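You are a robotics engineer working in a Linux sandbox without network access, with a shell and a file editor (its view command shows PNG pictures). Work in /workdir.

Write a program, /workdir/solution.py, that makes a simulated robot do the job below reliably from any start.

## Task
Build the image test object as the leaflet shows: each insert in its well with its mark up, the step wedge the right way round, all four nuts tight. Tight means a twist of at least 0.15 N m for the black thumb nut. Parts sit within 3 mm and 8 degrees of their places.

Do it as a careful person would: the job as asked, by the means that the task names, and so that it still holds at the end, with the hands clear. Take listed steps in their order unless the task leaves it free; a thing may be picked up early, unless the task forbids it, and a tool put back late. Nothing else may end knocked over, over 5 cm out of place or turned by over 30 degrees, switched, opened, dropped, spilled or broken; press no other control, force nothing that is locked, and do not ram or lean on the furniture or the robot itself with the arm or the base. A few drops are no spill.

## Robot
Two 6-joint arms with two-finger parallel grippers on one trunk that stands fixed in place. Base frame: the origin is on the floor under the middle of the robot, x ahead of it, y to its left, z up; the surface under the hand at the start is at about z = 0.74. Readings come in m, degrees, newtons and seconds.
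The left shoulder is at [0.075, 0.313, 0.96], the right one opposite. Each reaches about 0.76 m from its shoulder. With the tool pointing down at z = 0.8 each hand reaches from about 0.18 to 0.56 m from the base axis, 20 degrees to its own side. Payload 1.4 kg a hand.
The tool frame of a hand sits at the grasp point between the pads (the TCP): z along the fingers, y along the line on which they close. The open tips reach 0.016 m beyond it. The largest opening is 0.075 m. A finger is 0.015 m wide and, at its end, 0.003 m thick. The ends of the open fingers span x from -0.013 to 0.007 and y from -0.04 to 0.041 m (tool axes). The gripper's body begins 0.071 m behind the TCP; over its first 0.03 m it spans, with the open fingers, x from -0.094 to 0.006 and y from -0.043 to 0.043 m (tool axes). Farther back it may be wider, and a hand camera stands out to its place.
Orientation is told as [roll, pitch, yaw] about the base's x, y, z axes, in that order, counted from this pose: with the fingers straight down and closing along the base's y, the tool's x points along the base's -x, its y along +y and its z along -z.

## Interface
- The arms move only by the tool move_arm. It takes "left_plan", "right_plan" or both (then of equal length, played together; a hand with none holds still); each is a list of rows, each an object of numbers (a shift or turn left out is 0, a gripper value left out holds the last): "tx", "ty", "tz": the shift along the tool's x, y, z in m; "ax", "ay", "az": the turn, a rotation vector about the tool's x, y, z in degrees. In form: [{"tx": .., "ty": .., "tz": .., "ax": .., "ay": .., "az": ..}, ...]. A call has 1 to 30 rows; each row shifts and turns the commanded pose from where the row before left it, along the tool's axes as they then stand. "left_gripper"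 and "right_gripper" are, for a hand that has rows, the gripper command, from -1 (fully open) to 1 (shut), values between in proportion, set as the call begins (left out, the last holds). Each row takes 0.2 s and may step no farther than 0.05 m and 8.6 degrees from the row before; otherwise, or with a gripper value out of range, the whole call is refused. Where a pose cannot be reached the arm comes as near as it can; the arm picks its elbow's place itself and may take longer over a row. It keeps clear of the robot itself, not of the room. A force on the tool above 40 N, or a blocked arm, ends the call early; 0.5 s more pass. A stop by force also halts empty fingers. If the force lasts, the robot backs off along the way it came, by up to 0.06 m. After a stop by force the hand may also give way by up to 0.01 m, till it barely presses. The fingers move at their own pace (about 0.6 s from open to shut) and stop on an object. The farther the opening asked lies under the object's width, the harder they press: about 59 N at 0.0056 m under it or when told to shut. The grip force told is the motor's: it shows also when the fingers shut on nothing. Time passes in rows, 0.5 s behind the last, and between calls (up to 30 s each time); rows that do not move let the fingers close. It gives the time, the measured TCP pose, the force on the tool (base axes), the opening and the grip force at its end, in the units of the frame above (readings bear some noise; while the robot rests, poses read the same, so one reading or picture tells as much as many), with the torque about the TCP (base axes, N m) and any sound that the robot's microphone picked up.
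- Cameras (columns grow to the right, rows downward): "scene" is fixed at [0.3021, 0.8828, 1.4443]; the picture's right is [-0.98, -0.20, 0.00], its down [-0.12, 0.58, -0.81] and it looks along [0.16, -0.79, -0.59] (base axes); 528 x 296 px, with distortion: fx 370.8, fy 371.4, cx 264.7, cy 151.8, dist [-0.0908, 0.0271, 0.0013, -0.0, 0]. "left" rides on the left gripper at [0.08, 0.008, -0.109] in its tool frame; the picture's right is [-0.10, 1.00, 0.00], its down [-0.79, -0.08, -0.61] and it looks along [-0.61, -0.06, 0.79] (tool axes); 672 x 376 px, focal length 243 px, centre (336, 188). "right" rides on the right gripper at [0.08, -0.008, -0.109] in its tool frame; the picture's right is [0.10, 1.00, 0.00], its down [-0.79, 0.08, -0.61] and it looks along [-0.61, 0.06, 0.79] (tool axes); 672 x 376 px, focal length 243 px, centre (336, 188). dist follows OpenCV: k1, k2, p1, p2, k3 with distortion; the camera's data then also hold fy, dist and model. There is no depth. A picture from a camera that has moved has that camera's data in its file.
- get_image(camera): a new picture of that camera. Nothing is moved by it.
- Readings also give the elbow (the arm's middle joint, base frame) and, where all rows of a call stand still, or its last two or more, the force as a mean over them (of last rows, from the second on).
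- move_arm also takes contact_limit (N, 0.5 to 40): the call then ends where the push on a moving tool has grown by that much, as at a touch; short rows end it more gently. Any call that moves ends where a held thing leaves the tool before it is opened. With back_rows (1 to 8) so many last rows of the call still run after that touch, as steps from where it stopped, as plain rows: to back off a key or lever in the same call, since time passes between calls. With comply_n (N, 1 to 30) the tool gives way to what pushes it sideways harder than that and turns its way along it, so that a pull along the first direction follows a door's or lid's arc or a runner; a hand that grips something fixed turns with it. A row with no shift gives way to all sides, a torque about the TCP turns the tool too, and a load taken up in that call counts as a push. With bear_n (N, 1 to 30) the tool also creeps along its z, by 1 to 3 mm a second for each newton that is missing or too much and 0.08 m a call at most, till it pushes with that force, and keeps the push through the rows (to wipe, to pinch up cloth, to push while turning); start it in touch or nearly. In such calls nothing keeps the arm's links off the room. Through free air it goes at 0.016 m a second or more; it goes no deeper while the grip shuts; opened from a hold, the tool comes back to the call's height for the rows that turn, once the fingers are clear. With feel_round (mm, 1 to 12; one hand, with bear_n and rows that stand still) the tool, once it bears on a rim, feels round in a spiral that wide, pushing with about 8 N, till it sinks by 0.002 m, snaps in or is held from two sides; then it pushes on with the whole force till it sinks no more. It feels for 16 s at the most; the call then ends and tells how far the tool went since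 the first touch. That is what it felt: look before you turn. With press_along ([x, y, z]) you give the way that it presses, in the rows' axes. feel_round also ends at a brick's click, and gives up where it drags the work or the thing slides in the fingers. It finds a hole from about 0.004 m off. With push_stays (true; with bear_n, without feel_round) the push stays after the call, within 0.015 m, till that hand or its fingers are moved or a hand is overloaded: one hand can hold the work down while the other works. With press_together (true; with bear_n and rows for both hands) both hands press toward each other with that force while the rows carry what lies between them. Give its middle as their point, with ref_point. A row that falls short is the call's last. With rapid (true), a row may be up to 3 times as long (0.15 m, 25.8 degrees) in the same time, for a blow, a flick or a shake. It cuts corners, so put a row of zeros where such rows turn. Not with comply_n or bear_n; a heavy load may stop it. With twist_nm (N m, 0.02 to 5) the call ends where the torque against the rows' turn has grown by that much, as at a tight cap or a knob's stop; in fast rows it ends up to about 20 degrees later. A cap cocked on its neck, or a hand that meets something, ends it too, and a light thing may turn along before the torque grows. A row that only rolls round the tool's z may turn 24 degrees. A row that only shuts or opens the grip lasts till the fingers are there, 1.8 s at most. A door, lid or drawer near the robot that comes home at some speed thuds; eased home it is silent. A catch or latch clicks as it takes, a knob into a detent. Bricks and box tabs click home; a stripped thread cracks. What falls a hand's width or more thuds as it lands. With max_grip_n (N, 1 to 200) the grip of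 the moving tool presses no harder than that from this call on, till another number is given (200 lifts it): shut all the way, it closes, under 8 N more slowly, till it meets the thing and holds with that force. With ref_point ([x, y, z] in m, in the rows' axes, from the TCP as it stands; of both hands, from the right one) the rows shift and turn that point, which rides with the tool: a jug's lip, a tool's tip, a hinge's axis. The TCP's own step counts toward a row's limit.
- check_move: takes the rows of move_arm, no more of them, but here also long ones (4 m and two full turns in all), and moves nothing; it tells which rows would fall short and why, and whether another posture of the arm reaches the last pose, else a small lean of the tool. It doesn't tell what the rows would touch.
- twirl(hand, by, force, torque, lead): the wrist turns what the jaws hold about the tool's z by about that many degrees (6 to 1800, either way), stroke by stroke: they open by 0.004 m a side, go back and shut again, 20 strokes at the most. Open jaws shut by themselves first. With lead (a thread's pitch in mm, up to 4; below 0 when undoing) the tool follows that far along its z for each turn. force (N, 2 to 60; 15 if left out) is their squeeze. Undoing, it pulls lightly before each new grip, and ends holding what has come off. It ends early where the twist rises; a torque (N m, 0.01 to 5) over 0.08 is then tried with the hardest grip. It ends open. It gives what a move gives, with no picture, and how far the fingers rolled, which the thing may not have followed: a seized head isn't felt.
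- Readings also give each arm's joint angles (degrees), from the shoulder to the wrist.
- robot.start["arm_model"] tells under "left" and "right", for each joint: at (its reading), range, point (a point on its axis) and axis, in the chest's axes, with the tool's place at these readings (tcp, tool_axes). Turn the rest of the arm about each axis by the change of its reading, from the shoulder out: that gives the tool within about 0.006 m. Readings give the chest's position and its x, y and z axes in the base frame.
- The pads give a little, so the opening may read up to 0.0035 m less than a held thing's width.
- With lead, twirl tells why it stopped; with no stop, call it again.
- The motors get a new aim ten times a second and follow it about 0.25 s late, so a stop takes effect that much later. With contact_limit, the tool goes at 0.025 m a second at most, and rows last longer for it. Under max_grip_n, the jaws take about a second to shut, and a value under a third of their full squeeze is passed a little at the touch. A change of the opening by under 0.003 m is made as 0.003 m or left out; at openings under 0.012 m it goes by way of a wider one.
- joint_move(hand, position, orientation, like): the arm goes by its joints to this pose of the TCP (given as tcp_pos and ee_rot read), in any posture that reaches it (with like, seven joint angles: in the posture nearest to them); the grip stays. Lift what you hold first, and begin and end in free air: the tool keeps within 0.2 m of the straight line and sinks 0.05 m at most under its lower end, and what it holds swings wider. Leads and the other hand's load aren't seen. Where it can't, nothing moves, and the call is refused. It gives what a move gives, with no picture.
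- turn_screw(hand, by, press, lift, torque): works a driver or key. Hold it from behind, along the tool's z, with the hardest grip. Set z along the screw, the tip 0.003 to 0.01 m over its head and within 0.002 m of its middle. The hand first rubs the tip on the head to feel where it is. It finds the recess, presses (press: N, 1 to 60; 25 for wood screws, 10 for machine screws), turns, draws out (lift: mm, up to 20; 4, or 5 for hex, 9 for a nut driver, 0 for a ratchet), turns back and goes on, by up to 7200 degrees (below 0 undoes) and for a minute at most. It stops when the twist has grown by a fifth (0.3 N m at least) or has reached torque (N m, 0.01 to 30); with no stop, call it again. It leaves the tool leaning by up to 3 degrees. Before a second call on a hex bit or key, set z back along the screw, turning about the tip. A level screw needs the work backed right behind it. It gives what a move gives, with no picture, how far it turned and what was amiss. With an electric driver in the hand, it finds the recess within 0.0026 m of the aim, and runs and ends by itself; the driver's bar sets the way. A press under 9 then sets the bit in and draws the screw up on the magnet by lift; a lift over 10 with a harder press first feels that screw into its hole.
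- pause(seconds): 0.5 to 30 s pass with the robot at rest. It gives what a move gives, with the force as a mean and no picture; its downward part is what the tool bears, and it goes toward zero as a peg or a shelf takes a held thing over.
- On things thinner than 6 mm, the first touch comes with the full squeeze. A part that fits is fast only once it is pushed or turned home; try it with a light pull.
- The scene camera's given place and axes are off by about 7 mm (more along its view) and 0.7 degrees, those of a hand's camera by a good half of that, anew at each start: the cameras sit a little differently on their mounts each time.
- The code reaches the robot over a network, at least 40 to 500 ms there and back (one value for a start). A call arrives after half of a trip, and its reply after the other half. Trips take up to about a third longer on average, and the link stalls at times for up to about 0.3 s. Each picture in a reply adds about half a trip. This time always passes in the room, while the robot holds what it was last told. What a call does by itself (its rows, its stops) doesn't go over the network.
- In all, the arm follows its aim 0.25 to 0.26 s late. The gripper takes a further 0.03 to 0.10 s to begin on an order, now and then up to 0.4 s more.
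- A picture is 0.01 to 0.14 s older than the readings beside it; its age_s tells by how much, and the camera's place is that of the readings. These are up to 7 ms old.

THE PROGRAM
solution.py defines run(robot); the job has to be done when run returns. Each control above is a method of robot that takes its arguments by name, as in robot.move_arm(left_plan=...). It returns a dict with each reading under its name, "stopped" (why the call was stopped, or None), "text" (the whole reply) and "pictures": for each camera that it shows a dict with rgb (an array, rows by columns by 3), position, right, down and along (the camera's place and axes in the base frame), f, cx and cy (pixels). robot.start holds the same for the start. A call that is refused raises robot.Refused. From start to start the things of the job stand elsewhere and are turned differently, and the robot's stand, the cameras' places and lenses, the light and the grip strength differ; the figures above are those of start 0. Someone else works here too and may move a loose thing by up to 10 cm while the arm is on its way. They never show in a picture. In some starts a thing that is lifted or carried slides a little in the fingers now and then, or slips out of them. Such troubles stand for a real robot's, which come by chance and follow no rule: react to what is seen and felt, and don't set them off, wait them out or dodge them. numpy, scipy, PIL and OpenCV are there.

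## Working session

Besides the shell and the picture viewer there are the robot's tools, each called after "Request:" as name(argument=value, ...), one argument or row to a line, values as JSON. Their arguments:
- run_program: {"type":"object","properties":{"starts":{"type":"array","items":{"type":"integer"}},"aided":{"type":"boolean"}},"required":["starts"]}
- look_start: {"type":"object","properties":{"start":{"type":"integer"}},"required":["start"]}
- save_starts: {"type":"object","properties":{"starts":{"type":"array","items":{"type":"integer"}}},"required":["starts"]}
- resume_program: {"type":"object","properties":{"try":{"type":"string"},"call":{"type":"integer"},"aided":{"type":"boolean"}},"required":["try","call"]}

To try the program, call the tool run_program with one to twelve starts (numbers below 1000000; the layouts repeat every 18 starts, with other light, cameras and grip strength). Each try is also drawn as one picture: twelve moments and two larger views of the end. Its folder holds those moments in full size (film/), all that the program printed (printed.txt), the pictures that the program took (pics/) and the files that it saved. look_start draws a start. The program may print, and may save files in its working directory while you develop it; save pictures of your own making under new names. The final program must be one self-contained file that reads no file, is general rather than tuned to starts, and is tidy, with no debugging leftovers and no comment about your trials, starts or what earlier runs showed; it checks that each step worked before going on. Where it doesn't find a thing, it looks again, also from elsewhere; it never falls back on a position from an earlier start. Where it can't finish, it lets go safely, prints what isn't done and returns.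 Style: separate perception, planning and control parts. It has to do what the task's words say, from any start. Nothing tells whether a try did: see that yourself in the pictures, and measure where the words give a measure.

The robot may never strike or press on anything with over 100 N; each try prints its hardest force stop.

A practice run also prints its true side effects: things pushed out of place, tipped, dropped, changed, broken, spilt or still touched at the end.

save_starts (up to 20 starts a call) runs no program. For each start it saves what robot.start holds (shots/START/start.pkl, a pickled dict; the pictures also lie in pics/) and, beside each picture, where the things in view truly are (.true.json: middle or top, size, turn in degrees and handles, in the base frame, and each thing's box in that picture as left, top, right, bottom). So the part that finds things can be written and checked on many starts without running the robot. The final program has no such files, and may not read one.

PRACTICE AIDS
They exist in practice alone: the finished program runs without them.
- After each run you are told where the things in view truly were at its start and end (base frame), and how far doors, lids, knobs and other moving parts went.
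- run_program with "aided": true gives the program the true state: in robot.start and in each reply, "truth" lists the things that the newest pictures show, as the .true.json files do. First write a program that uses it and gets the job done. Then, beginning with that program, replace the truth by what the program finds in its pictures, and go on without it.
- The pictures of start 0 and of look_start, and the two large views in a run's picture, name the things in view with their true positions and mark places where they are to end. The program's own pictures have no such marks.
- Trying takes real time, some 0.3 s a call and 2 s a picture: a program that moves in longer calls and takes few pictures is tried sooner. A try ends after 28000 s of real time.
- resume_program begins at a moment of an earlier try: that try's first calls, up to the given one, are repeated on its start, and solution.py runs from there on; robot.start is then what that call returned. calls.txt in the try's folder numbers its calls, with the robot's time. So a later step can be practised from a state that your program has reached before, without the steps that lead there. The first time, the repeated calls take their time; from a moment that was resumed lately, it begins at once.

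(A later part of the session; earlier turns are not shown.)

```bash
cd /workdir && cat src/e_bench.py src/f_model.py && cat devlog.py
```

```text
from d_parts import *
# ----------------------------------------------------------------------------
# Perception: the leaflet's seats, and what is known of the bench
# ----------------------------------------------------------------------------

PLATFORM = (0.0, 0.0, 0, 0.165, 0.5, 0, 0.865)
COVER_TOP = SPACER.height + COVER.sheet


class Seat:
    """A part's place on the plate. depth is how far the part goes down from where it first touches,
    and sunk how much of it is then hidden in a hollow."""

    def __init__(self, kind, place, foot, depth, hollow=False):
        self.kind, self.depth, self.sunk = kind, depth, depth + 0.001 if hollow else -0.001
        self.frame = pose((*place, foot + kind.height / 2))


def leaflet():
    """The seats in the order of the leaflet's steps."""
    wells = {BLUE: [(-1, 1), (0, 0), (1, -1)], YELLOW: [(0, 1), (1, 0), (-1, -1)], GREEN: [(1, 1), (-1, 0), (0, -1)]}
    return ([Seat(kind, WELLS[well], -WELL_DEPTH, WELL_DEPTH, True) for kind in wells for well in wells[kind]]
            + [Seat(WEDGE, SLOT, -WELL_DEPTH, WELL_DEPTH, True)]
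            + [Seat(SPACER, stud, 0, STUD_HEIGHT) for stud in STUDS]
            + [Seat(COVER, (0, 0), SPACER.height, STUD_HEIGHT - SPACER.height)]
            + [Seat(NUT, stud, COVER_TOP, STUD_HEIGHT - COVER_TOP) for stud in STUDS]
            + [Seat(PLUG, (0, 0), COVER_TOP, COVER.height - COVER.sheet, True)])


class Part:
    """A loose part as it is remembered."""

    def __init__(self, kind, frame, evidence=0.0):
        self.kind, self.pose, self.evidence = kind, frame, evidence
        self.range, self.views, self.doubts = math.inf, [], 0

    def update(self, sighting):
        """Takes the pose of the nearest or newest sighting, after all views have judged its rivals."""
        self.evidence += sighting.colour * sighting.quality * (1.5 * sighting.quality - 0.5)
        if sighting.range < max(1.15 * self.range, 0.2):
            self.pose, self.range = self.kind.turned_like(sighting.pose, self.pose), sighting.range
            self.views.insert(0, sighting.view)
        else:
            self.views.append(sighting.view)
        trials = [[Sighting(view, self.kind, rival, [0.003, 0.003, 0.001, 0.3, 0.3, 3]) for view in self.views[:8]]
                  for rival in self.kind.rivals(self.pose)]
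        if trials:
            self.pose = max(trials, key=lambda trial: sum(entry.score for entry in trial))[0].pose

    @property
    def fallen(self):
        return lean_of(self.pose) > 45

    def doubt(self):
        """With each doubt it takes more sightings for the part to count again."""
        self.doubts += 1
        self.evidence, self.range, self.views = -0.3 * self.doubts, math.inf, []


class Ground:
    """A map of the table: where it is bare, and where something other than a tray lies on it."""

    CELL, ORIGIN, SIZE = 0.004, np.array([0.16, -0.64]), (320, 150)

    def __init__(self):
        self.grid = np.dstack([np.indices(self.SIZE)[::-1].transpose(1, 2, 0) * self.CELL + self.ORIGIN,
                               np.full(self.SIZE, TABLE)])
        self.seen, self.bare, self.tray = np.zeros((3, *self.SIZE), bool)

    def add(self, view):
        colours = cv2.GaussianBlur(view.from_above(self.grid), (3, 3), 0.5)
        near = np.linalg.norm(self.grid - view.eye, axis=2) < 0.45
        self.seen |= near & np.isfinite(colours).all(2)
        self.bare |= near & (likeness(colours, TABLE_HUE, 0.045) > 0.5)
        self.tray |= near & (likeness(colours, GREY_HUE, 0.06) > 0.5)

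    def clear(self, plate):
        """Takes the table under the plate, and just around it, as bare."""
        self.bare |= (np.abs(apply(inverse(plate), self.grid)[..., :2]) < PLATE_HALF + 0.012).all(2)

    def depth_in(self, area):
        """How far each cell lies within an area, specks aside."""
        area = cv2.medianBlur(np.uint8(area), 3)
        return cv2.distanceTransform(area, cv2.DIST_L2, 5) * self.CELL

    def room(self, points):
        """The distance from each point to the end of the bare table; below 0 beyond it."""
        field = self.depth_in(self.bare) - self.depth_in(~self.bare)
        cells = np.clip(np.round((points[..., :2] - self.ORIGIN) / self.CELL).astype(int), 0,
                        np.array(self.SIZE[::-1]) - 1)
        return field[cells[..., 1], cells[..., 0]]

    def heaps(self):
        """Blocks for whatever lies about that is not of the job, taken to rise steeply from its edge."""
        inside = self.depth_in(self.seen & ~self.bare & ~self.tray)[::5, ::5]
        return [(x, y, 0, 0, 0, 0.014, TABLE + min(0.02 + 2 * depth, 0.11))
                for (x, y, _), depth in zip(self.grid[::5, ::5][inside > 0.015], inside[inside > 0.015])]


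class Bench:
    """The plate, the seats that are filled, the loose parts and the ground."""

    PLATE_BOX = box(*np.outer(PLATE_HALF, (-1, 1)), (TABLE - PLATE_TOP, STUD_HEIGHT))

    def __init__(self):
        self.plate, self.seats, self.filled, self.parts, self.ground = None, leaflet(), [], [], Ground()

    def blocks(self, but=None):
        """All that stands in the hand's way, but one part or seat, or the plate."""
        rows = [PLATFORM, (0, 0, 0, 1, 1, 0, TABLE)] + self.ground.heaps()
        for part in itertools.chain(*map(self.likeliest, KINDS)):
            rows += part.kind.blocks(part.pose) if part is not but else []
        if self.plate is not None and but is not self.plate:
            plate = levelled(self.plate, PLATE_TOP)
            rows.append((*plate[:2, 3], yaw_of(plate), *PLATE_HALF, 0, PLATE_TOP))
            rows += [(*apply(plate, (*stud, 0))[:2], 0, 0, 0, STUD_RADIUS, PLATE_TOP + STUD_HEIGHT) for stud in STUDS]
            for seat in self.filled:
                rows += seat.kind.blocks(plate @ seat.frame) if seat is not but else []
        return np.array(rows)

    def track_plate(self, view, distance=0.12):
        """Finds the plate in a view, near where it lay if it is still there; returns the fit or None."""
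        fit, centre = None, WORK_CENTRE
        if self.plate is not None:
            centre = self.plate[:3, 3]
            fit = fit_plate(view, self.filled, [levelled(self.plate, PLATE_TOP)], [0.006] * 3 + [1.0] * 3, 50)
        if fit is None or fit.quality < 0.7:
            guesses = plate_guesses(view, centre, distance, range(0, 360, 6))
            fits = [fit, fit_plate(view, self.filled, guesses, [0.02] * 3 + [5] * 3, 90)]
            fit = max(filter(None, fits), key=lambda fit: fit.support, default=None)
        if fit:
            self.plate = fit.pose
        return fit

    def on_plate(self, frame):
        return (np.abs(apply(inverse(self.plate), frame[:3, 3])[:2]) < PLATE_HALF).all()

    def sightings(self, view, kind, centre, distance, fallen):
        """The parts of a kind that show around centre. If they may have fallen, then also on the plate."""
        found = [entry for entry in detect(view, kind, centre, distance, fallen) if not self.on_plate(entry.pose)]
        if fallen:
            deck = PLATE_TOP + (STUD_HEIGHT if kind is COVER else 0 if self.missing(COVER) else COVER_TOP)
            found += [entry for entry in detect(view, kind, self.plate[:3, 3], 0.125, fallen, deck)
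                      if self.on_plate(entry.pose)]
        rays = [unit(entry.pose[:3, 3] - view.eye) for entry in found]
        return [entry for entry, ray in zip(found, rays)
                if not any(other.score > entry.score and np.linalg.norm(ray - its) * entry.range < kind.span
                           for other, its in zip(found, rays))]

    def observe(self, views, fallen=False):
        """Remembers the parts that show in some views.

        Kinds that are plain to see come first and then count as hiding the views, so that their
        white or dark spots are not taken for other parts.
        """
        solids = [apply(self.plate, self.PLATE_BOX)]
        if fallen:
            solids = [apply(self.plate @ seat.frame, seat.kind.corners) for seat in self.filled
                      if seat.kind is not COVER]
        for kind in KINDS:
            views = [view.without(solids, 1) for view in views]
            for view in views if self.missing(kind) else []:
                for sighting in self.sightings(view, kind, view.on_level(view.centre * (1, 0.6), TABLE), 0.2, fallen):
                    if sighting.range < 0.38 and 0.17 < sighting.pose[0, 3] < 0.7:
                        self.remember(sighting)
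            solids = [apply(part.pose, kind.corners) for part in self.likeliest(kind)]
            for part in self.parts:
                if part.kind is kind and part.evidence > 0.3 and part not in self.likeliest(kind):
                    part.doubt()

    def remember(self, sighting):
        kind = sighting.kind
        known = [part for part in self.parts
                 if part.kind is kind and apart(part.pose, sighting.pose) < kind.span + 0.008]
        if not known:
            known = [Part(kind, sighting.pose)]
            self.parts += known
        known[0].update(sighting)

    def confirm(self, view, part):
        """Looks for a part close to where it is remembered; tells whether it is there."""
        spread, kind, guess = [0.006, 0.006, 0.001, 0.3, 0.3, 5], part.kind, part.pose
        if not self.on_plate(guess):
            guess = kind.resting(guess, floor_height(view, guess[:3, 3]))
        guesses = [shifted(guess, shift) for shift in np.vstack([np.zeros(3), 0.005 * spokes(6), 0.011 * spokes(12)])]
        best = best_sighting(view, kind, guesses, spread)
        if not best.good or best.quality < 0.75:
            guesses = [sighting.pose for sighting in self.sightings(view, kind, guess[:3, 3], 0.05, True)
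                       if apart(sighting.pose, guess) < 0.025]
            best = best_sighting(view, kind, guesses + [best.pose], spread)
        if best.good:
            part.update(best)
        return best.good

    def lodging(self, view, seat):
        """The pose of its part from that of a seat; None if no such part shows there."""
        frame, kind = self.plate @ seat.frame, seat.kind
        solids = [apply(self.plate @ other.frame, other.kind.corners) for other in self.filled
                  if other.frame[2, 3] > seat.frame[2, 3] - 0.008 and other.kind is not COVER
                  and apart(self.plate @ other.frame, view.camera) < apart(frame, view.camera) - 0.01]
        if kind is SPACER:
            solids.append(apply(frame, box((-0.003, 0.003), (-0.003, 0.003), (0.009, 0.022))))
        best = best_sighting(view.without(solids, 1), kind, [frame @ way for way in kind.lodgings(seat.depth)],
                             [0.0005, 0.0005, 0.004, 0.5, 0.5, 1], above=seat.sunk - kind.height / 2)
        found = inverse(frame) @ best.pose
        return found if best.quality > 0.55 and best.colour > 0.5 and found[2, 3] > -0.0035 else None

    def open_seats(self):
        return [seat for seat in self.seats if seat not in self.filled]

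    def missing(self, kind):
        return sum(seat.kind is kind for seat in self.open_seats())

    def likeliest(self, kind):
        """The remembered parts of a kind, no more than there can be."""
        parts = [part for part in self.parts if part.kind is kind and part.evidence > 0.3]
        return sorted(parts, key=lambda part: -part.evidence)[:self.missing(kind)]
from e_bench import *
# ----------------------------------------------------------------------------
# Perception: the arms as they truly are
# ----------------------------------------------------------------------------

STIFFNESS = np.radians([80.0, 80, 80, 10, 10, 10])
OPEN = 0.075
CAMERA_BOX = box((0.064, 0.096), (-0.026, 0.026), (-0.128, -0.092))


def hand_solids(width):
    """The gripper at an opening as convex solids, in the tool frame."""
    solids = [box((-0.094, 0.006), (-0.046, 0.046), (-0.11, -0.062))]
    for side in (1, -1):
        tip, knee, root = (box((back, 0.006), side * (width / 2 + np.array([0, thick])), (z,))
                           for z, back, thick in ((0.016, -0.005, 0.0024), (-0.006, -0.023, 0.0063),
                                                  (-0.068, -0.072, 0.028)))
        solids += [np.stack(ends, 1).reshape(8, 3) for ends in ((tip, knee), (knee, root))]
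    return solids


def finger_shape(width):
    """The outline of the finger tips as the hand's camera sees it."""
    lines = (((6, 2.7, 14), (6, 5.9, -4), (0, 1, 0), 1.5), ((4, 0.1, 16), (-3, 0.1, 16), (0, -1, 0), 1.5),
             ((-8, -0.2, 12.5), (-24, -0.2, -8), (0, -1, 0), 3), ((6, 0.5, 14.7), (6, 1.5, 14.7), UP, 0.3))
    rows = []
    for mirror in (np.ones(3), np.array([1, -1, 1])):
        for *ends, outward, spacing in lines:
            first, last = (np.array(ends) / 1000 + (0, width / 2, 0)) * mirror
            rows.append(line_edges(first, last, outward * mirror, BLACK, spacing / 1000))
    return lambda eye: np.vstack(rows)


def read_pose(reply, hand):
    roll, pitch, yaw = reply[hand + "_ee_rot"]
    rotation = turn((0, 0, yaw)) @ turn((0, pitch, 0)) @ turn((roll, 0, 0)) @ TOOL_DOWN
    return pose(reply[hand + "_tcp_pos"], rotation)


class ArmModel:
    """An arm's chain with its errors: joint offsets, a drift of the readings, the base's shift
    and tilt, the fingers' shift and the camera's turn."""

    SPREADS = np.repeat([0.7, 1.5, 3, 1.5, 0.012, 0.012, 0.7, 0.0015, 0.5], [1, 2, 2, 1, 3, 3, 2, 3, 3])
    DRIFT_WEIGHTS = np.array([57.3] * 3 + [8.0] * 3)

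    def __init__(self, start, hand):
        self.chain = Chain(start, hand)
        self.side = 1 if hand == "left" else -1
        self.shoulder = self.chain.points[0]
        picture = start["pictures"][hand]
        axes = orthonormal(np.array([picture["right"], picture["down"], picture["along"]]).T)
        self.seen_mount = inverse(read_pose(start, hand)) @ pose(picture["position"], axes)
        self.known, self.misfit = [], 0.0
        self.adjust(np.zeros(len(self.SPREADS)))

    def adjust(self, errors):
        self.errors = errors
        self.offsets, self.drift, shift, tilt, fingers, camera = np.split(errors, [6, 9, 12, 14, 17])
        self.base = pose(self.shoulder + shift, turn((*tilt, 0))) @ pose(-self.shoulder)
        self.fingers = pose(fingers)
        self.mount = pose(rotation=turn(camera)) @ self.seen_mount

    def find_fingers(self, pictures, width):
        """Places the camera on the hand by where the finger tips show; tells whether they did."""
        views = [View(picture, self.seen_mount) for picture in pictures]
        fit = Fit(views, finger_shape(width), np.eye(4), [0.004] * 3 + [0.4] * 3, (14, 12, 9, 6, 4, 2.5, 2))
        if fit.quality > 0.6:
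            self.seen_mount = inverse(fit.pose) @ self.seen_mount
            self.adjust(self.errors)
        return fit.quality > 0.6

    def bend(self, true_joints):
        """How far the joints truly stand from their readings."""
        slopes = self.chain.jacobian(true_joints)[1] * self.DRIFT_WEIGHTS[:, None]
        drift = np.r_[self.drift, 0, 0, 0] * self.DRIFT_WEIGHTS
        return self.offsets + slopes.T @ np.linalg.solve(slopes @ slopes.T + 0.045 ** 2 * np.eye(6), drift)

    def tool(self, joints):
        true_joints = joints + self.offsets
        for _ in range(5):
            true_joints = joints + self.bend(true_joints)
        return self.base @ self.chain.forward(true_joints) @ self.fingers

    def camera(self, joints):
        return self.tool(joints) @ self.mount

    def azimuth(self, point):
        return bearing(point[:2] - self.shoulder[:2])

    def distance(self, points):
        return np.linalg.norm(points[..., :2] - self.shoulder[:2], axis=-1)

    def solve(self, goal, seed=None, elbow=17, margin=2):
        """Joint readings that put the tool at goal with the elbow bent; None if there are none."""
        if seed is None:
            azimuth = self.azimuth(goal[:3, 3])
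            roll = wrap(bearing(goal[:3, 1]) - 90 - azimuth)
            if abs(roll) > 130:
                return None
            seed = np.array([-self.side * azimuth, 45, 70, 60, 90, self.side * roll])
        true_joints = self.chain.solve(inverse(self.base) @ goal @ inverse(self.fingers), seed + self.offsets)
        if true_joints is None:
            return None
        joints = true_joints - self.bend(true_joints)
        both, (low, high) = np.array([joints, true_joints]), self.chain.limits.T
        within = (both > low + margin).all() and (both < high - margin).all()
        return joints if within and both[:, 2].min() > elbow else None

    def lean(self, joints, force):
        """How far the soft joints must be aimed past their place to exert a force at the tool."""
        return np.degrees(self.chain.jacobian(joints + self.offsets)[1][:3].T @ force) / STIFFNESS

    def calibrate(self, sightings, anchor):
        """Adjusts the errors so that all sightings agree; returns where the plate lay in the new ones.

        A sighting holds the joints, the plate's pose in the camera and that pose's deviation.
        known pairs the earlier ones with where the plate lay, and anchor tells that for the new ones, if it can.
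        """
        count, (joints, seen, _) = len(self.SPREADS), sightings[-1]
        guess = levelled(self.camera(joints) @ seen, PLATE_TOP)

        def unpack(values):
            self.adjust(values[:count] * self.SPREADS)
            x, y, yaw = values[count:]
            return nudged(guess, np.array([x / 1000, y / 1000, 0, 0, 0, yaw])) if anchor is None else anchor

        def misfits(values):
            pairs = self.known + list(zip(sightings, itertools.repeat(unpack(values))))
            return np.concatenate([difference(self.camera(joints) @ seen, plate)
                                   / np.hypot(2 * deviation, [0.0008] * 3 + [0.2] * 3)
                                   for (joints, seen, deviation), plate in pairs] + [values[:count]])

        first = np.r_[self.errors / self.SPREADS, np.zeros(3)]
        result = least_squares(misfits, first + 1e-3, loss="soft_l1", f_scale=2, ftol=1e-3, max_nfev=15)
        self.misfit = result.fun[-count - 6 * len(sightings):-count].std()
        return unpack(result.x)
"""Development-only logging and checkpoints."""
import pickle, time, sys, os, cv2, numpy as np
from i_job import *
import i_job
np.set_printoptions(precision=1,suppress=True,linewidth=200)
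LOG=[]; MOVES=[]; CALLS=[0]; LAST={}; MM=np.array([1e3]*3+[1]*3); TXT=open('dev.txt','a',buffering=1)
NAMES={'fibre':BLUE,'speck':YELLOW,'mass':GREEN,'spacer':SPACER,'nut':NUT,'plug':PLUG,'wedge':WEDGE,'cover':COVER}
def kind_of(t): return next((k for n,k in NAMES.items() if n in t['name']),None)
def note(*a): print('[%d %.0fs]'%(CALLS[0],LAST.get('clock',0)),*a,file=TXT)
class Spy:
    def __init__(s,r): s.r=r; s.start=r.start; s.Refused=r.Refused
    def __getattr__(s,n):
        f=getattr(s.r,n)
        def g(**k):
            CALLS[0]+=1; d=f(**k); LAST[n]=d
            if 'clock' in d: LAST['clock']=d['clock']
            if n!='get_image': MOVES.append(dict(call=CALLS[0],n=n,tag=tag(4,5),k={a:(len(b) if 'plan' in a else b) for a,b in k.items()},d={a:b for a,b in d.items() if a not in('pictures','truth')}))
            if d.get('stopped'): note('STOPPED',d['stopped'])
            if 'heard' in d.get('text','').lower() or 'sound' in d.get('text','').lower(): note('SOUND',[l for l in d['text'].splitlines() if 'heard' in l.lower() or 'sound' in l.lower()])
            return d
        return g
def tag(skip,n=2):
    f=sys._getframe(1); out=[]
    while f:
        if f.f_code.co_filename.endswith(('i_job.py','h_arm.py')): out.append(f.f_code.co_name)
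        f=f.f_back
    return '<'.join(out[:n])
def wrap_method(cls,name,after,before=None):
    old=getattr(cls,name)
    def new(s,*a,**k):
        b=before(s,*a,**k) if before else None
        r=old(s,*a,**k); after(s,r,b,*a,**k); return r
    setattr(cls,name,new)
def after_look(s,v,b,*a):
    d=LAST['get_image']; v.index=len(LOG)
    LOG.append(dict(tag=tag(1),h=s.hand,q=s.joints,w=s.width,png=cv2.imencode('.png',d['pictures'][s.hand]['rgb'])[1],f=v.focal,cam=v.camera,tool=s.tool,gains=s.gains,errors=s.model.errors,truth=d.get('truth'),call=CALLS[0],clock=LAST.get('clock'),held=s.held and s.held.kind.name,grip=s.grip,plate=JOB[0].bench.plate,filled=[JOB[0].bench.seats.index(x) for x in JOB[0].bench.filled]))
wrap_method(Arm,'look',after_look)
JOB=[None]
def truth_plate():
    for t in LAST['get_image'].get('truth') or []:
        if 'insert plate' in t['name']: LAST['tp']=flat_pose(*t['centre'][:2],PLATE_TOP,t['yaw'])
    return LAST.get('tp')
def after_track(s,f,b,v,*a):
    tp=truth_plate(); LOG[-1]['fit']=f and f.pose
    note(' plate',tag(1),f and 'n%d q%.2f'%(f.support,f.quality),f and b is not None and 'd'+str(difference(f.pose,b)*MM),f and tp is not None and 'err'+str(difference(f.pose,tp)*MM) or '')
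wrap_method(Bench,'track_plate',after_track,lambda s,*a:s.plate)
def after_confirm(s,ok,b,v,p):
    T=[t for t in LAST['get_image'].get('truth') or [] if kind_of(t) is p.kind]
    note(' confirm',p.kind.name,ok,'d',difference(p.pose,b)*MM,'err',min([(p.pose[:3,3]-t['centre'])*1e3 for t in T],key=np.linalg.norm,default=None))
wrap_method(Bench,'confirm',after_confirm,lambda s,v,p:p.pose)
BS=[None]
import h_arm,e_bench
def bs(*a,**k): BS[0]=best_sighting(*a,**k); return BS[0]
h_arm.best_sighting=bs; e_bench.best_sighting=bs
def sg(): return 'q%.2f c%.2f s%.2f'%(BS[0].quality,BS[0].colour,BS[0].share)
class Sg(Sighting):
    def __init__(s,*a,**k):
        Sighting.__init__(s,*a,**k)
        if BS[0] is None or s.score>BS[0].score: BS[0]=s
h_arm.Sighting=Sg
def before_held(s,v): BS[0]=None; return s.grip
def after_held(s,r,b,v): LOG[-1]['grip2']=s.grip; note(' held',sg(),'d',difference(s.grip,b)*MM)
wrap_method(Arm,'find_held',after_held,before_held)
def after_height(s,h,b,v,seat):
    h=None if h is None else h[2,3]
    tp=truth_plate(); e=''
    T=[t for t in LAST['get_image'].get('truth') or [] if kind_of(t) is seat.kind]
    if T and tp is not None:
        e=min([difference(inverse(tp)@flat_pose(*t['centre'],t['yaw']),seat.frame)*MM for t in T],key=lambda d:np.linalg.norm(d[:3])); e[5]=wrap(e[5],seat.kind.symmetry or 1e-3); e=e[[0,1,2,5]]
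    note(' height',h and '%.1f'%(h*1e3),sg(),'true',e)
wrap_method(Bench,'lodging',after_height)
def after_play(s,r,b,path,*a,**k):
    t=tag(1,3); FR.append(dict(t=t,h=s.hand,path=np.array([b[1]]+path),lags=b[0],q=s.joints,k=k,load=s.held and s.held.kind.weight))
    if 'look_at' in t or 'park' in t: return
    note('  move',t,len(path),'miss',difference(s.tool,s.model.tool(path[-1]))*MM,'w%.1f'%(s.width*1e3),'z%.1f'%(s.tool[2,3]*1e3))
FR=[]
wrap_method(Arm,'play',after_play,lambda s,*a,**k:(s.lags.copy(),s.joints))
wrap_method(Arm,'close',lambda s,r,b,*a:note('  close w%.1f'%(s.width*1e3),s.reply[s.hand+'_gripper_force']))
def contact(s,arm,seat,tool): note('  CONTACT',seat.kind.name,'%.1f'%((arm.tool[2,3]-tool(seat.depth)[2,3])*1e3),'off',(arm.tool-tool())[:2,3]*1e3)
wrap_method(Job,'sink',lambda s,r,b,arm,seat,tool:note('  SUNK',r,(arm.tool-tool())[:3,3]*1e3),contact)
wrap_method(Job,'search',lambda s,r,b,k,n:note('searched',k.name,[(p.pose[:3,3]*100,round(lean_of(p.pose)),round(p.evidence,1)) for p in s.bench.likeliest(k)]))
i_job.print=lambda *a:(note('PRINT',*a),print(*a))
wrap_method(Job,'pull_tight',lambda s,r,b,arm,f:note('TIGHT strokes',sum('twist_nm' in m['k'] for m in MOVES)))
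wrap_method(Job,'screw',lambda s,r,b,*a:note('THREADED',r),contact)
wrap_method(Job,'tour',lambda s,r,b,arm:note('tour',arm.hand,len(r),'misfit %.2f'%arm.model.misfit,arm.model.errors/arm.model.SPREADS))
def cg(*a):
    c=(choose_grasp if len(a)==5 else choose_righting)(*a); note('grasp',round(lean_of(a[2].pose)),a[2].kind.name,a[2].pose[:3,3]*100,c and ('RL'[c[0].side>0],round(180-lean_of(c[1])),c[2] is not None and c[2][:2,3]*100)); return c
i_job.choose_grasp=cg; i_job.choose_righting=cg
class P(pickle.Pickler):
    def persistent_id(s,o):
        if isinstance(o,Kind) and o in KINDS: return 'K%d'%KINDS.index(o)
        if isinstance(o,Spy): return 'R'
class U(pickle.Unpickler):
    def persistent_load(s,i): return s.robot if i=='R' else KINDS[int(i[1:])]
def checkpoint(job,k):
    keep={p:p.views for p in job.bench.parts}
    for p in keep: p.views=p.views[:3] if p.kind is WEDGE else []
    with open('ck%02d.pkl'%k,'wb') as f: P(f).dump((job,CALLS[0]))
    for p in keep: p.views=keep[p]
    note('CHECKPOINT',k,'call',CALLS[0],'cpu %.0f'%time.process_time())
def restore(path,robot):
    u=U(open(path,'rb')); u.robot=robot; job,CALLS[0]=u.load(); b=job.bench; n=[b.seats.index(x) for x in b.filled]; b.seats=leaflet(); b.filled=[b.seats[i] for i in n]; job.done=list(b.filled)
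    for a in job.arms.values():
        a.adrift=True; m=a.model
        if not hasattr(m,'known'): m.known=[(s,levelled(m.camera(t[-1][0])@t[-1][1],PLATE_TOP)) for t in m.tours for s in t]
    for p in b.parts: p.doubts=getattr(p,'doubts',0)
    if max([p.evidence for p in b.parts],default=0)>20:
        for p in b.parts: p.evidence/=50
        for k in KINDS:
            for p in [p for p in b.parts if p.kind is k and p not in b.likeliest(k)]: p.doubt()
    return job
C_OLD=[0]
def save(**k): pickle.dump(dict(log=LOG,moves=MOVES,fr=FR,**k),open('log.pkl','wb'))

def final(job):
    """true errors of all seats, from the newest truth of each"""
    out=[]
    for cam in ('scene',): LAST['get_image']=job.active.robot.get_image(camera=cam)
    note('DONE',len(job.done))
```

Request:
run_program(
  starts=[2,3],
  aided=true,
)

```text
start 2: the program ran to its end; ended at 1240 s after 556 calls; force stops 0; side effects: none; picture: runs/031_start2/film.png
truly, at the start (base frame, m): pink insert plate middle [0.537, 0.061, 0.766], turned -179.0 degrees; blue fibre insert middle [0.545, 0.29, 0.758], turned -90.0 degrees; yellow speck insert middle [0.649, 0.356, 0.758], turned -90.0 degrees; green mass insert middle [0.597, 0.224, 0.758], turned -90.0 degrees; green mass insert middle [0.649, 0.29, 0.758], turned -90.0 degrees; blue fibre insert middle [0.597, 0.356, 0.758], turned -90.0 degrees; yellow speck insert middle [0.545, 0.224, 0.758], turned -90.0 degrees; yellow speck insert middle [0.597, 0.29, 0.758], turned -90.0 degrees; green mass insert middle [0.545, 0.356, 0.758], turned -90.0 degrees; blue fibre insert middle [0.649, 0.224, 0.758], turned -90.0 degrees; step wedge middle [0.441, 0.254, 0.758], turned 0.0 degrees; clear cover plate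 middle [0.529, -0.175, 0.753], turned 5.0 degrees; red contrast plug middle [0.436, -0.292, 0.755], turned -85.0 degrees; white spacer middle [0.493, 0.224, 0.753], turned -90.0 degrees; black thumb nut middle [0.643, -0.273, 0.751], turned -85.0 degrees; black thumb nut middle [0.591, -0.277, 0.751], turned -85.0 degrees
truly, at the end (base frame, m): pink insert plate middle [0.343, -0.009, 0.766], turned 105.0 degrees; blue fibre insert middle [0.32, -0.071, 0.764], turned 103.0 degrees; yellow speck insert middle [0.394, -0.052, 0.764], turned -107.0 degrees; green mass insert middle [0.301, 0.003, 0.764], turned -149.0 degrees; green mass insert middle [0.383, -0.015, 0.764], turned -163.0 degrees; blue fibre insert middle [0.375, 0.022, 0.764], turned -75.0 degrees; yellow speck insert middle [0.31, -0.035, 0.764], turned -178.0 degrees; yellow speck insert middle [0.338, 0.012, 0.764], turned 176.0 degrees; green mass insert middle [0.356, -0.061, 0.764], turned -108.0 degrees; blue fibre insert middle [0.347, -0.025, 0.764], turned -78.0 degrees; step wedge middle [0.329, 0.048, 0.764], turned 104.0 degrees; clear cover plate middle [0.343, -0.01, 0.788], turned 104.0 degrees; red contrast plug middle [0.342, -0.01, 0.796], turned -45.0 degrees; white spacer middle [0.374, 0.088, 0.77], turned -158.0 degrees; white spacer middle [0.27, 0.06, 0.77], turned -146.0 degrees; white spacer middle [0.312, -0.106, 0.77], turned 132.0 degrees

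start 3: the program ran to its end; ended at 1205 s after 576 calls; force stops 0; side effects: none; picture: runs/031_start3/film.png
truly, at the start (base frame, m): pink insert plate middle [0.456, -0.005, 0.766], turned 179.0 degrees; blue fibre insert middle [0.545, 0.29, 0.758], turned -90.0 degrees; yellow speck insert middle [0.649, 0.356, 0.758], turned -90.0 degrees; green mass insert middle [0.597, 0.224, 0.758], turned -90.0 degrees; green mass insert middle [0.649, 0.29, 0.758], turned -90.0 degrees; blue fibre insert middle [0.597, 0.356, 0.758], turned -90.0 degrees; yellow speck insert middle [0.545, 0.224, 0.758], turned -90.0 degrees; yellow speck insert middle [0.597, 0.29, 0.758], turned -90.0 degrees; green mass insert middle [0.545, 0.356, 0.758], turned -90.0 degrees; blue fibre insert middle [0.649, 0.224, 0.758], turned -90.0 degrees; step wedge middle [0.441, 0.254, 0.758], turned 0.0 degrees; clear cover plate middle [0.545, -0.176, 0.753], turned 0.0 degrees; red contrast plug middle [0.253, -0.242, 0.751], turned 144.0 degrees; white spacer middle [0.493, 0.356, 0.753], turned -90.0 degrees; white spacer middle [0.493, 0.29, 0.753], turned -90.0 degrees; white spacer middle [0.493, 0.224, 0.753], turned -90.0 degrees
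truly, at the end (base frame, m): pink insert plate middle [0.333, -0.005, 0.766], turned 99.0 degrees; blue fibre insert middle [0.304, -0.065, 0.764], turned -75.0 degrees; yellow speck insert middle [0.379, -0.053, 0.764], turned -121.0 degrees; green mass insert middle [0.292, 0.01, 0.764], turned -170.0 degrees; green mass insert middle [0.374, -0.015, 0.764], turned 180.0 degrees; blue fibre insert middle [0.367, 0.023, 0.764], turned -74.0 degrees; yellow speck insert middle [0.298, -0.027, 0.764], turned -113.0 degrees; yellow speck insert middle [0.33, 0.016, 0.764], turned 170.0 degrees; green mass insert middle [0.341, -0.059, 0.764], turned -115.0 degrees; blue fibre insert middle [0.335, -0.021, 0.764], turned -94.0 degrees; step wedge middle [0.324, 0.054, 0.764], turned 99.0 degrees; clear cover plate middle [0.333, -0.005, 0.788], turned -81.0 degrees; red contrast plug middle [0.334, -0.005, 0.795], turned 119.0 degrees; white spacer middle [0.374, 0.088, 0.77], turned -142.0 degrees; white spacer middle [0.266, 0.071, 0.77], turned -147.0 degrees; white spacer middle [0.4, -0.082, 0.77], turned -116.0 degrees
Trying again: the blue insert is not where it was.
```

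```bash
cd /workdir && cat lg && for s in 2 3; do ./lg 031_start$s "CONTACT|SUNK|height|THREAD|TIGHT|searched|PRINT|STOP|Error|CHECK|SOUND" 150 | head -120; done
```

```text
#!/bin/sh
# lg RUN [grep-pattern]: compact dev log
for f in /workdir/runs/$1*/dev.txt; do echo "== $f"; grep -v "tour<\|release\|<let_go\|Trace\|File\|\^\^\|~~" $f | grep -E "${2:-.}" | sed 's/<fill//; s/  */ /g; s/\[ /[/g; s/ \]/]/g; s/ insert//' | cut -c1-${3:-150}; done
== /workdir/runs/031_start2/dev.txt
[46 74s] searched blue [(array([64.2, 22.8, 75.7]), 0, np.float64(4.2)), (array([58.9, 35.8, 75.7]), 0, np.float64(3.5)), (array([53.8, 29.2, 75.7]), 
[46 74s] searched yellow [(array([54.1, 22.4, 75.6]), 0, np.float64(4.9)), (array([59. , 29.3, 75.7]), 0, np.float64(3.1)), (array([64.1, 35.9, 75.8])
[46 74s] searched green [(array([59.3, 22.5, 75.7]), 0, np.float64(4.9)), (array([64.2, 29.3, 75.6]), 0, np.float64(2.7)), (array([53.8, 35.8, 75.7]),
[46 74s] searched red plug [(array([43.3, -29.7, 75.4]), 0, np.float64(2.2))]
[46 74s] searched cover [(array([52.9, -18.1, 75.2]), 0, np.float64(2.5))]
[46 74s] searched step wedge [(array([43.5, 25.4, 75.5]), 0, np.float64(4.3))]
[46 74s] searched nut [(array([58.6, -28.1, 75.1]), 0, np.float64(2.5)), (array([48.4, -29.2, 75.]), 0, np.float64(2.5)), (array([63.7, -27.6, 75.1]),
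[46 74s] searched spacer [(array([48.7, 22.6, 75.3]), 0, np.float64(3.3)), (array([48.6, 29.1, 75.3]), 0, np.float64(2.8)), (array([43.4, 35.5, 75.2])
[46 74s] CHECKPOINT 1 call 46 cpu 16
[78 163s] CONTACT blue -11.3 off [-0. 0.4]
[78 163s] SUNK True [-0. 0.4 -1.3]
[82 167s] height -0.8 q0.89 c0.86 s1.00 true [1.2 -0.1 0. 0.]
[82 167s] CHECKPOINT 2 call 82 cpu 20
[90 188s] CONTACT blue -5.8 off [0.5 1.5]
[91 190s] SUNK True [1.2 0.6 -1.2]
[95 194s] height -1.0 q0.89 c0.92 s1.00 true [0.7 0.5 0. -1.]
[95 194s] CHECKPOINT 3 call 95 cpu 21
[103 216s] CONTACT blue -9.7 off [0.3 1.5]
[103 216s] SUNK True [0.3 1.5 0.3]
[107 220s] height -0.4 q0.95 c0.94 s1.00 true [1. -0.2 0. 0.]
[107 220s] CHECKPOINT 4 call 107 cpu 22
[115 240s] CONTACT yellow -10.7 off [-0.9 1.8]
[115 240s] SUNK True [-0.9 1.8 -0.7]
[119 244s] height -0.8 q0.95 c0.98 s1.00 true [1.2 0.3 0. 1.]
[119 244s] CHECKPOINT 5 call 119 cpu 23
[127 266s] CONTACT yellow -8.3 off [-0.5 1.2]
[128 267s] SUNK True [-0.7 -0.5 -1.]
[132 272s] height -0.6 q0.95 c0.98 s1.00 true [0.6 -0.1 0. -1.]
[132 272s] CHECKPOINT 6 call 132 cpu 23
[140 294s] CONTACT yellow -5.7 off [0.2 1.5]
[141 295s] SUNK True [1.2 0.3 -1.5]
[145 299s] height -0.4 q0.84 c0.98 s1.00 true [0.1 0.2 0. 0.]
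[145 299s] CHECKPOINT 7 call 145 cpu 24
[153 320s] CONTACT green -8.1 off [-0.9 1.]
[154 322s] SUNK True [-0.4 0. -1.2]
[158 326s] height -0.1 q0.95 c0.89 s1.00 true [0.1 -0. 0. -0.]
[158 326s] CHECKPOINT 8 call 158 cpu 25
[166 347s] CONTACT green -10.8 off [0.4 1.2]
[166 347s] SUNK True [0.4 1.2 -0.8]
[170 351s] height -0.2 q0.87 c0.88 s1.00 true [0.6 0. 0. -0.]
[170 351s] CHECKPOINT 9 call 170 cpu 26
[178 373s] CONTACT green -7.0 off [-0. -0.1]
[179 375s] SUNK True [0.5 -1.5 -1.6]
[183 379s] height 0.2 q0.87 c0.88 s1.00 true [-0. -0.4 0. 0.]
[183 379s] CHECKPOINT 10 call 183 cpu 26
[191 400s] CONTACT step wedge -7.7 off [0.1 -0.4]
[193 409s] SUNK True [0.4 -0.2 2.9]
[197 413s] height 5.4 q0.94 c1.00 s1.00 true [0.7 -2.6 5. 0.]
[199 416s] height 2.2 q0.92 c1.00 s1.00 true [0.7 -2.6 5. 0.]
[199 416s] CHECKPOINT 11 call 199 cpu 27
[207 435s] CONTACT spacer -10.8 off [-0.2 2.7]
[208 437s] SUNK True [0.3 1.7 -0.4]
[212 441s] height -0.1 q0.86 c0.65 s0.73 true [-0.4 0. 1. 0.]
[212 441s] CHECKPOINT 12 call 212 cpu 28
[220 462s] CONTACT spacer -13.4 off [-2.1 -0.2]
[221 464s] SUNK True [-1.5 -0. 2.3]
[225 468s] height 2.1 q0.92 c0.95 s0.75 true [0.1 -1. 1. -0.]
[225 468s] CHECKPOINT 13 call 225 cpu 30
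[233 492s] CONTACT spacer -11.8 off [0.4 1.5]
[234 494s] SUNK True [0.6 0.6 -0.6]
[238 498s] height -0.2 q0.84 c0.70 s0.73 true [0.9 -0.5 1. -0.]
[238 498s] CHECKPOINT 14 call 238 cpu 31
[246 520s] CONTACT spacer -13.2 off [-1.3 1.]
[247 522s] SUNK True [-0.3 0.8 1.6]
[251 526s] height 0.6 q0.93 c0.93 s0.73 true [0.1 0.3 1. 0.]
[251 526s] CHECKPOINT 15 call 251 cpu 32
[271 574s] CONTACT cover -11.6 off [-1. 0.9]
[272 575s] SUNK True [-0.3 0.3 1.4]
[276 579s] height 0.7 q0.70 c1.00 s0.68 true [0.2 1. 1.5 0.]
[276 579s] CHECKPOINT 16 call 276 cpu 35
[285 603s] CONTACT nut -2.8 off [-0.1 -0.4]
[289 615s] THREADED True
[325 712s] STOPPED stopped in row 6 (right hand): the torque grew by the amount asked; the commanded pose is now the measured one
[329 716s] height 0.1 q0.95 c0.99 s1.00 true 
[335 727s] STOPPED stopped in row 7 (right hand): the torque grew by the amount asked; the commanded pose is now the measured one
[338 731s] TIGHT strokes 11
[338 731s] CHECKPOINT 17 call 338 cpu 38
[347 751s] CONTACT nut -1.9 off [-0.6 1.2]
[351 762s] THREADED True
[389 854s] STOPPED stopped in row 5 (right hand): the torque grew by the amount asked; the commanded pose is now the measured one
[393 858s] height 1.9 q0.83 c0.99 s1.00 true 
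[399 868s] STOPPED stopped in row 8 (right hand): the torque grew by the amount asked; the commanded pose is now the measured one
[402 873s] TIGHT strokes 23
[402 873s] CHECKPOINT 18 call 402 cpu 40
[411 894s] CONTACT nut 0.1 off [0.6 1.8]
[415 906s] THREADED True
[451 1001s] STOPPED stopped in row 4 (right hand): the torque grew by the amount asked; the commanded pose is now the measured one
[455 1005s] height 0.1 q0.92 c1.00 s1.00 true 
[461 1016s] STOPPED stopped in row 4 (right hand): the torque grew by the amount asked; the commanded pose is now the measured one
[464 1020s] TIGHT strokes 34
[464 1020s] CHECKPOINT 19 call 464 cpu 42
[483 1071s] CONTACT nut -0.8 off [-0.9 -1.6]
[487 1082s] THREADED True
[523 1183s] STOPPED stopped in row 4 (left hand): the torque grew by the amount asked; the commanded pose is now the measured one
[527 1188s] height 0.4 q0.83 c0.98 s1.00 true 
[533 1199s] STOPPED stopped in row 6 (left hand): the torque grew by the amount asked; the commanded pose is now the measured one
[536 1203s] TIGHT strokes 45
[536 1203s] CHECKPOINT 20 call 536 cpu 46
[546 1226s] CONTACT red plug -13.4 off [-1.2 -0.7]
[546 1226s] SUNK True [-1.2 -0.7 -0.4]
[550 1230s] height -2.3 q0.70 c0.98 s1.00 true [-0.7 1.2 1. -0.]
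[550 1230s] CHECKPOINT 21 call 550 cpu 47
== /workdir/runs/031_start3/dev.txt
[54 82s] searched blue [(array([59.4, 36.3, 75.7]), 0, np.float64(3.3)), (array([54.2, 29.7, 75.8]), 0, np.float64(2.4)), (array([65.4, 23.2, 75.7]), 
[54 82s] searched yellow [(array([54.9, 23.1, 75.7]), 0, np.float64(2.5)), (array([64.4, 36.3, 75.8]), 0, np.float64(2.5)), (array([59.3, 29.7, 75.7])
[54 82s] searched green [(array([60.1, 23.2, 75.7]), 0, np.float64(2.9)), (array([54.1, 36.2, 75.7]), 0, np.float64(2.4)), (array([64.6, 29.7, 75.7]),
[54 82s] searched red plug [(array([25.4, -24.2, 75.]), 0, np.float64(0.8))]
[54 82s] searched cover [(array([54.9, -17.4, 75.4]), 0, np.float64(7.9))]
[54 82s] searched step wedge [(array([43.8, 25.9, 75.6]), 0, np.float64(4.0))]
[54 82s] searched nut [(array([47.7, -29.4, 75.1]), 0, np.float64(3.0)), (array([54.7, -28.2, 75.2]), 0, np.float64(2.2)), (array([59.9, -28.2, 75.2])
[54 82s] searched spacer [(array([49. , 23.1, 75.2]), 0, np.float64(2.0)), (array([49. , 29.6, 75.3]), 0, np.float64(1.8)), (array([43.8, 36. , 75.3])
[54 82s] CHECKPOINT 1 call 54 cpu 16
[86 165s] CONTACT blue -2.3 off [0.3 1.6]
[87 172s] SUNK True [2.7 0.9 -1.7]
[91 176s] height -0.6 q0.89 c0.85 s1.00 true [0.6 -1.2 0. 4.]
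[91 176s] CHECKPOINT 2 call 91 cpu 21
[93 182s] PRINT Trying again: the blue is not where it was.
[98 188s] searched blue [(array([59.7, 36.1, 75.8]), 0, np.float64(4.2)), (array([62.5, 21.2, 75.7]), 0, np.float64(0.4))]
[106 207s] CONTACT blue -6.5 off [0.7 1.9]
[107 208s] SUNK True [0.7 1.4 3.8]
[111 212s] height -0.2 q0.95 c0.97 s1.00 true [-0.3 -0.7 0. -11.]
[111 212s] CHECKPOINT 3 call 111 cpu 24
[119 232s] CONTACT blue -9.5 off [-0.3 0.7]
[119 232s] SUNK True [-0.3 0.7 0.5]
[123 236s] height -0.5 q0.87 c0.91 s1.00 true [0. 0.6 0. 1.]
[123 236s] CHECKPOINT 4 call 123 cpu 24
[131 254s] CONTACT yellow -10.4 off [-1.9 0.4]
[131 254s] SUNK True [-1.9 0.4 -0.4]
[135 258s] height -0.9 q0.89 c0.99 s1.00 true [0.2 0.6 0. 0.]
[135 258s] CHECKPOINT 5 call 135 cpu 25
[144 281s] CONTACT yellow -8.9 off [-0.7 1.8]
[145 282s] SUNK True [-0.7 0.7 -1.3]
[149 286s] height -0.8 q0.97 c0.99 s1.00 true [0.3 0.9 0. 0.]
[149 286s] CHECKPOINT 6 call 149 cpu 26
[157 306s] CONTACT yellow -6.2 off [-1.5 0.2]
[158 308s] SUNK True [-0.6 -0.6 -0.3]
[162 311s] height -0.6 q0.92 c0.97 s1.00 true [1.2 -0. 0. 1.]
[162 311s] CHECKPOINT 7 call 162 cpu 27
[171 332s] CONTACT green -9.1 off [-0.6 0.6]
[171 332s] SUNK True [-0.6 0.6 0.9]
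[175 336s] height 0.3 q0.89 c0.88 s1.00 true [-0.4 0.4 0. 0.]
[175 336s] CHECKPOINT 8 call 175 cpu 28
[183 356s] CONTACT green -10.0 off [-0.6 1.2]
[183 356s] SUNK True [-0.6 1.2 0.]
[187 360s] height -0.4 q0.87 c0.73 s1.00 true [0.4 -0.5 0. -0.]
[187 360s] CHECKPOINT 9 call 187 cpu 29
[196 381s] CONTACT green -8.1 off [-1.1 -1.8]
[197 383s] SUNK True [-0.8 -2.5 -1.6]
[201 387s] height -0.3 q0.92 c0.92 s1.00 true [0.7 0.8 0. 0.]
[201 387s] CHECKPOINT 10 call 201 cpu 30
[209 406s] CONTACT step wedge -10.5 off [-1.2 0.6]
[210 413s] SUNK True [1.9 1.3 -0.3]
[214 417s] height -0.2 q0.99 c1.00 s1.00 true [0.3 -0.3 0. 0.]
[214 417s] CHECKPOINT 11 call 214 cpu 31
[222 435s] CONTACT spacer -12.0 off [-1.6 -0.5]
[223 437s] SUNK True [-0.7 -1.5 -0.4]
[227 441s] height 1.1 q0.83 c0.63 s0.73 true [0.4 -1.6 1. -0.]
[227 441s] CHECKPOINT 12 call 227 cpu 32
[235 461s] CONTACT spacer -12.5 off [-0.9 1.3]
[236 463s] SUNK True [-0.5 1.8 2.3]
[240 467s] height 0.4 q0.89 c0.95 s0.75 true [0.6 1.5 1. 0.]
[240 467s] CHECKPOINT 13 call 240 cpu 33
[248 487s] CONTACT spacer -11.0 off [0.4 0.3]
[249 489s] SUNK True [0.3 -0.6 0.3]
[253 493s] height 1.5 q0.85 c0.65 s0.76 true [0.4 -109.6 1. -0.]
[253 493s] CHECKPOINT 14 call 253 cpu 34
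[261 514s] CONTACT spacer -12.4 off [-0.1 1.4]
[262 516s] SUNK True [0.2 -0. 0.5]
[266 519s] height 2.5 q0.81 c0.87 s0.72 true [0.4 0.5 1. 0.]
[266 519s] CHECKPOINT 15 call 266 cpu 35
[285 561s] CONTACT cover -12.8 off [0.4 -1.4]
[285 561s] SUNK True [0.4 -1.4 0.2]
[289 564s] height 0.2 q0.69 c1.00 s0.64 true [0.1 1. 0.5 1.]
[289 564s] CHECKPOINT 16 call 289 cpu 40
[299 588s] CONTACT nut -1.1 off [-0.4 -1.9]
[303 599s] THREADED True
[339 692s] STOPPED stopped in row 6 (right hand): the torque grew by the amount asked; the commanded pose is now the measured one
[343 696s] height 0.1 q0.80 c1.00 s1.00 true 
[349 711s] STOPPED stopped in row 21 (right hand): the torque grew by the amount asked; the commanded pose is now the measured one
[352 715s] TIGHT strokes 11
[352 715s] CHECKPOINT 17 call 352 cpu 42
[361 734s] CONTACT nut -3.1 off [-0.9 0.5]
[365 744s] THREADED True
[409 844s] STOPPED stopped in row 4 (right hand): the torque grew by the amount asked; the commanded pose is now the measured one
[413 848s] height 0.6 q0.83 c0.99 s1.00 true 
[419 858s] STOPPED stopped in row 4 (right hand): the torque grew by the amount asked; the commanded pose is now the measured one
[422 861s] TIGHT strokes 25
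[422 861s] CHECKPOINT 18 call 422 cpu 45
[431 879s] CONTACT nut -1.0 off [-1.2 -0.6]
[435 890s] THREADED True
[471 982s] STOPPED stopped in row 4 (right hand): the torque grew by the amount asked; the commanded pose is now the measured one
[475 986s] height 0.3 q0.92 c0.98 s1.00 true 
[481 996s] STOPPED stopped in row 5 (right hand): the torque grew by the amount asked; the commanded pose is now the measured one
[484 1000s] TIGHT strokes 36
[484 1000s] CHECKPOINT 19 call 484 cpu 47
[503 1048s] CONTACT nut -3.4 off [-1.7 0.5]
[507 1059s] THREADED True
[543 1150s] STOPPED stopped in row 3 (left hand): the torque grew by the amount asked; the commanded pose is now the measured one
[547 1154s] height 0.6 q0.95 c0.97 s1.00 true 
[553 1166s] STOPPED stopped in row 7 (left hand): the torque grew by the amount asked; the commanded pose is now the measured one
[556 1169s] TIGHT strokes 47
[556 1169s] CHECKPOINT 20 call 556 cpu 51
[566 1192s] CONTACT red plug -13.9 off [1.8 0.2]
[566 1192s] SUNK True [1.8 0.2 -0.9]
[570 1196s] height -0.4 q0.80 c0.96 s1.00 true [-0.2 -1. 0. 0.]
[570 1196s] CHECKPOINT 21 call 570 cpu 53
```

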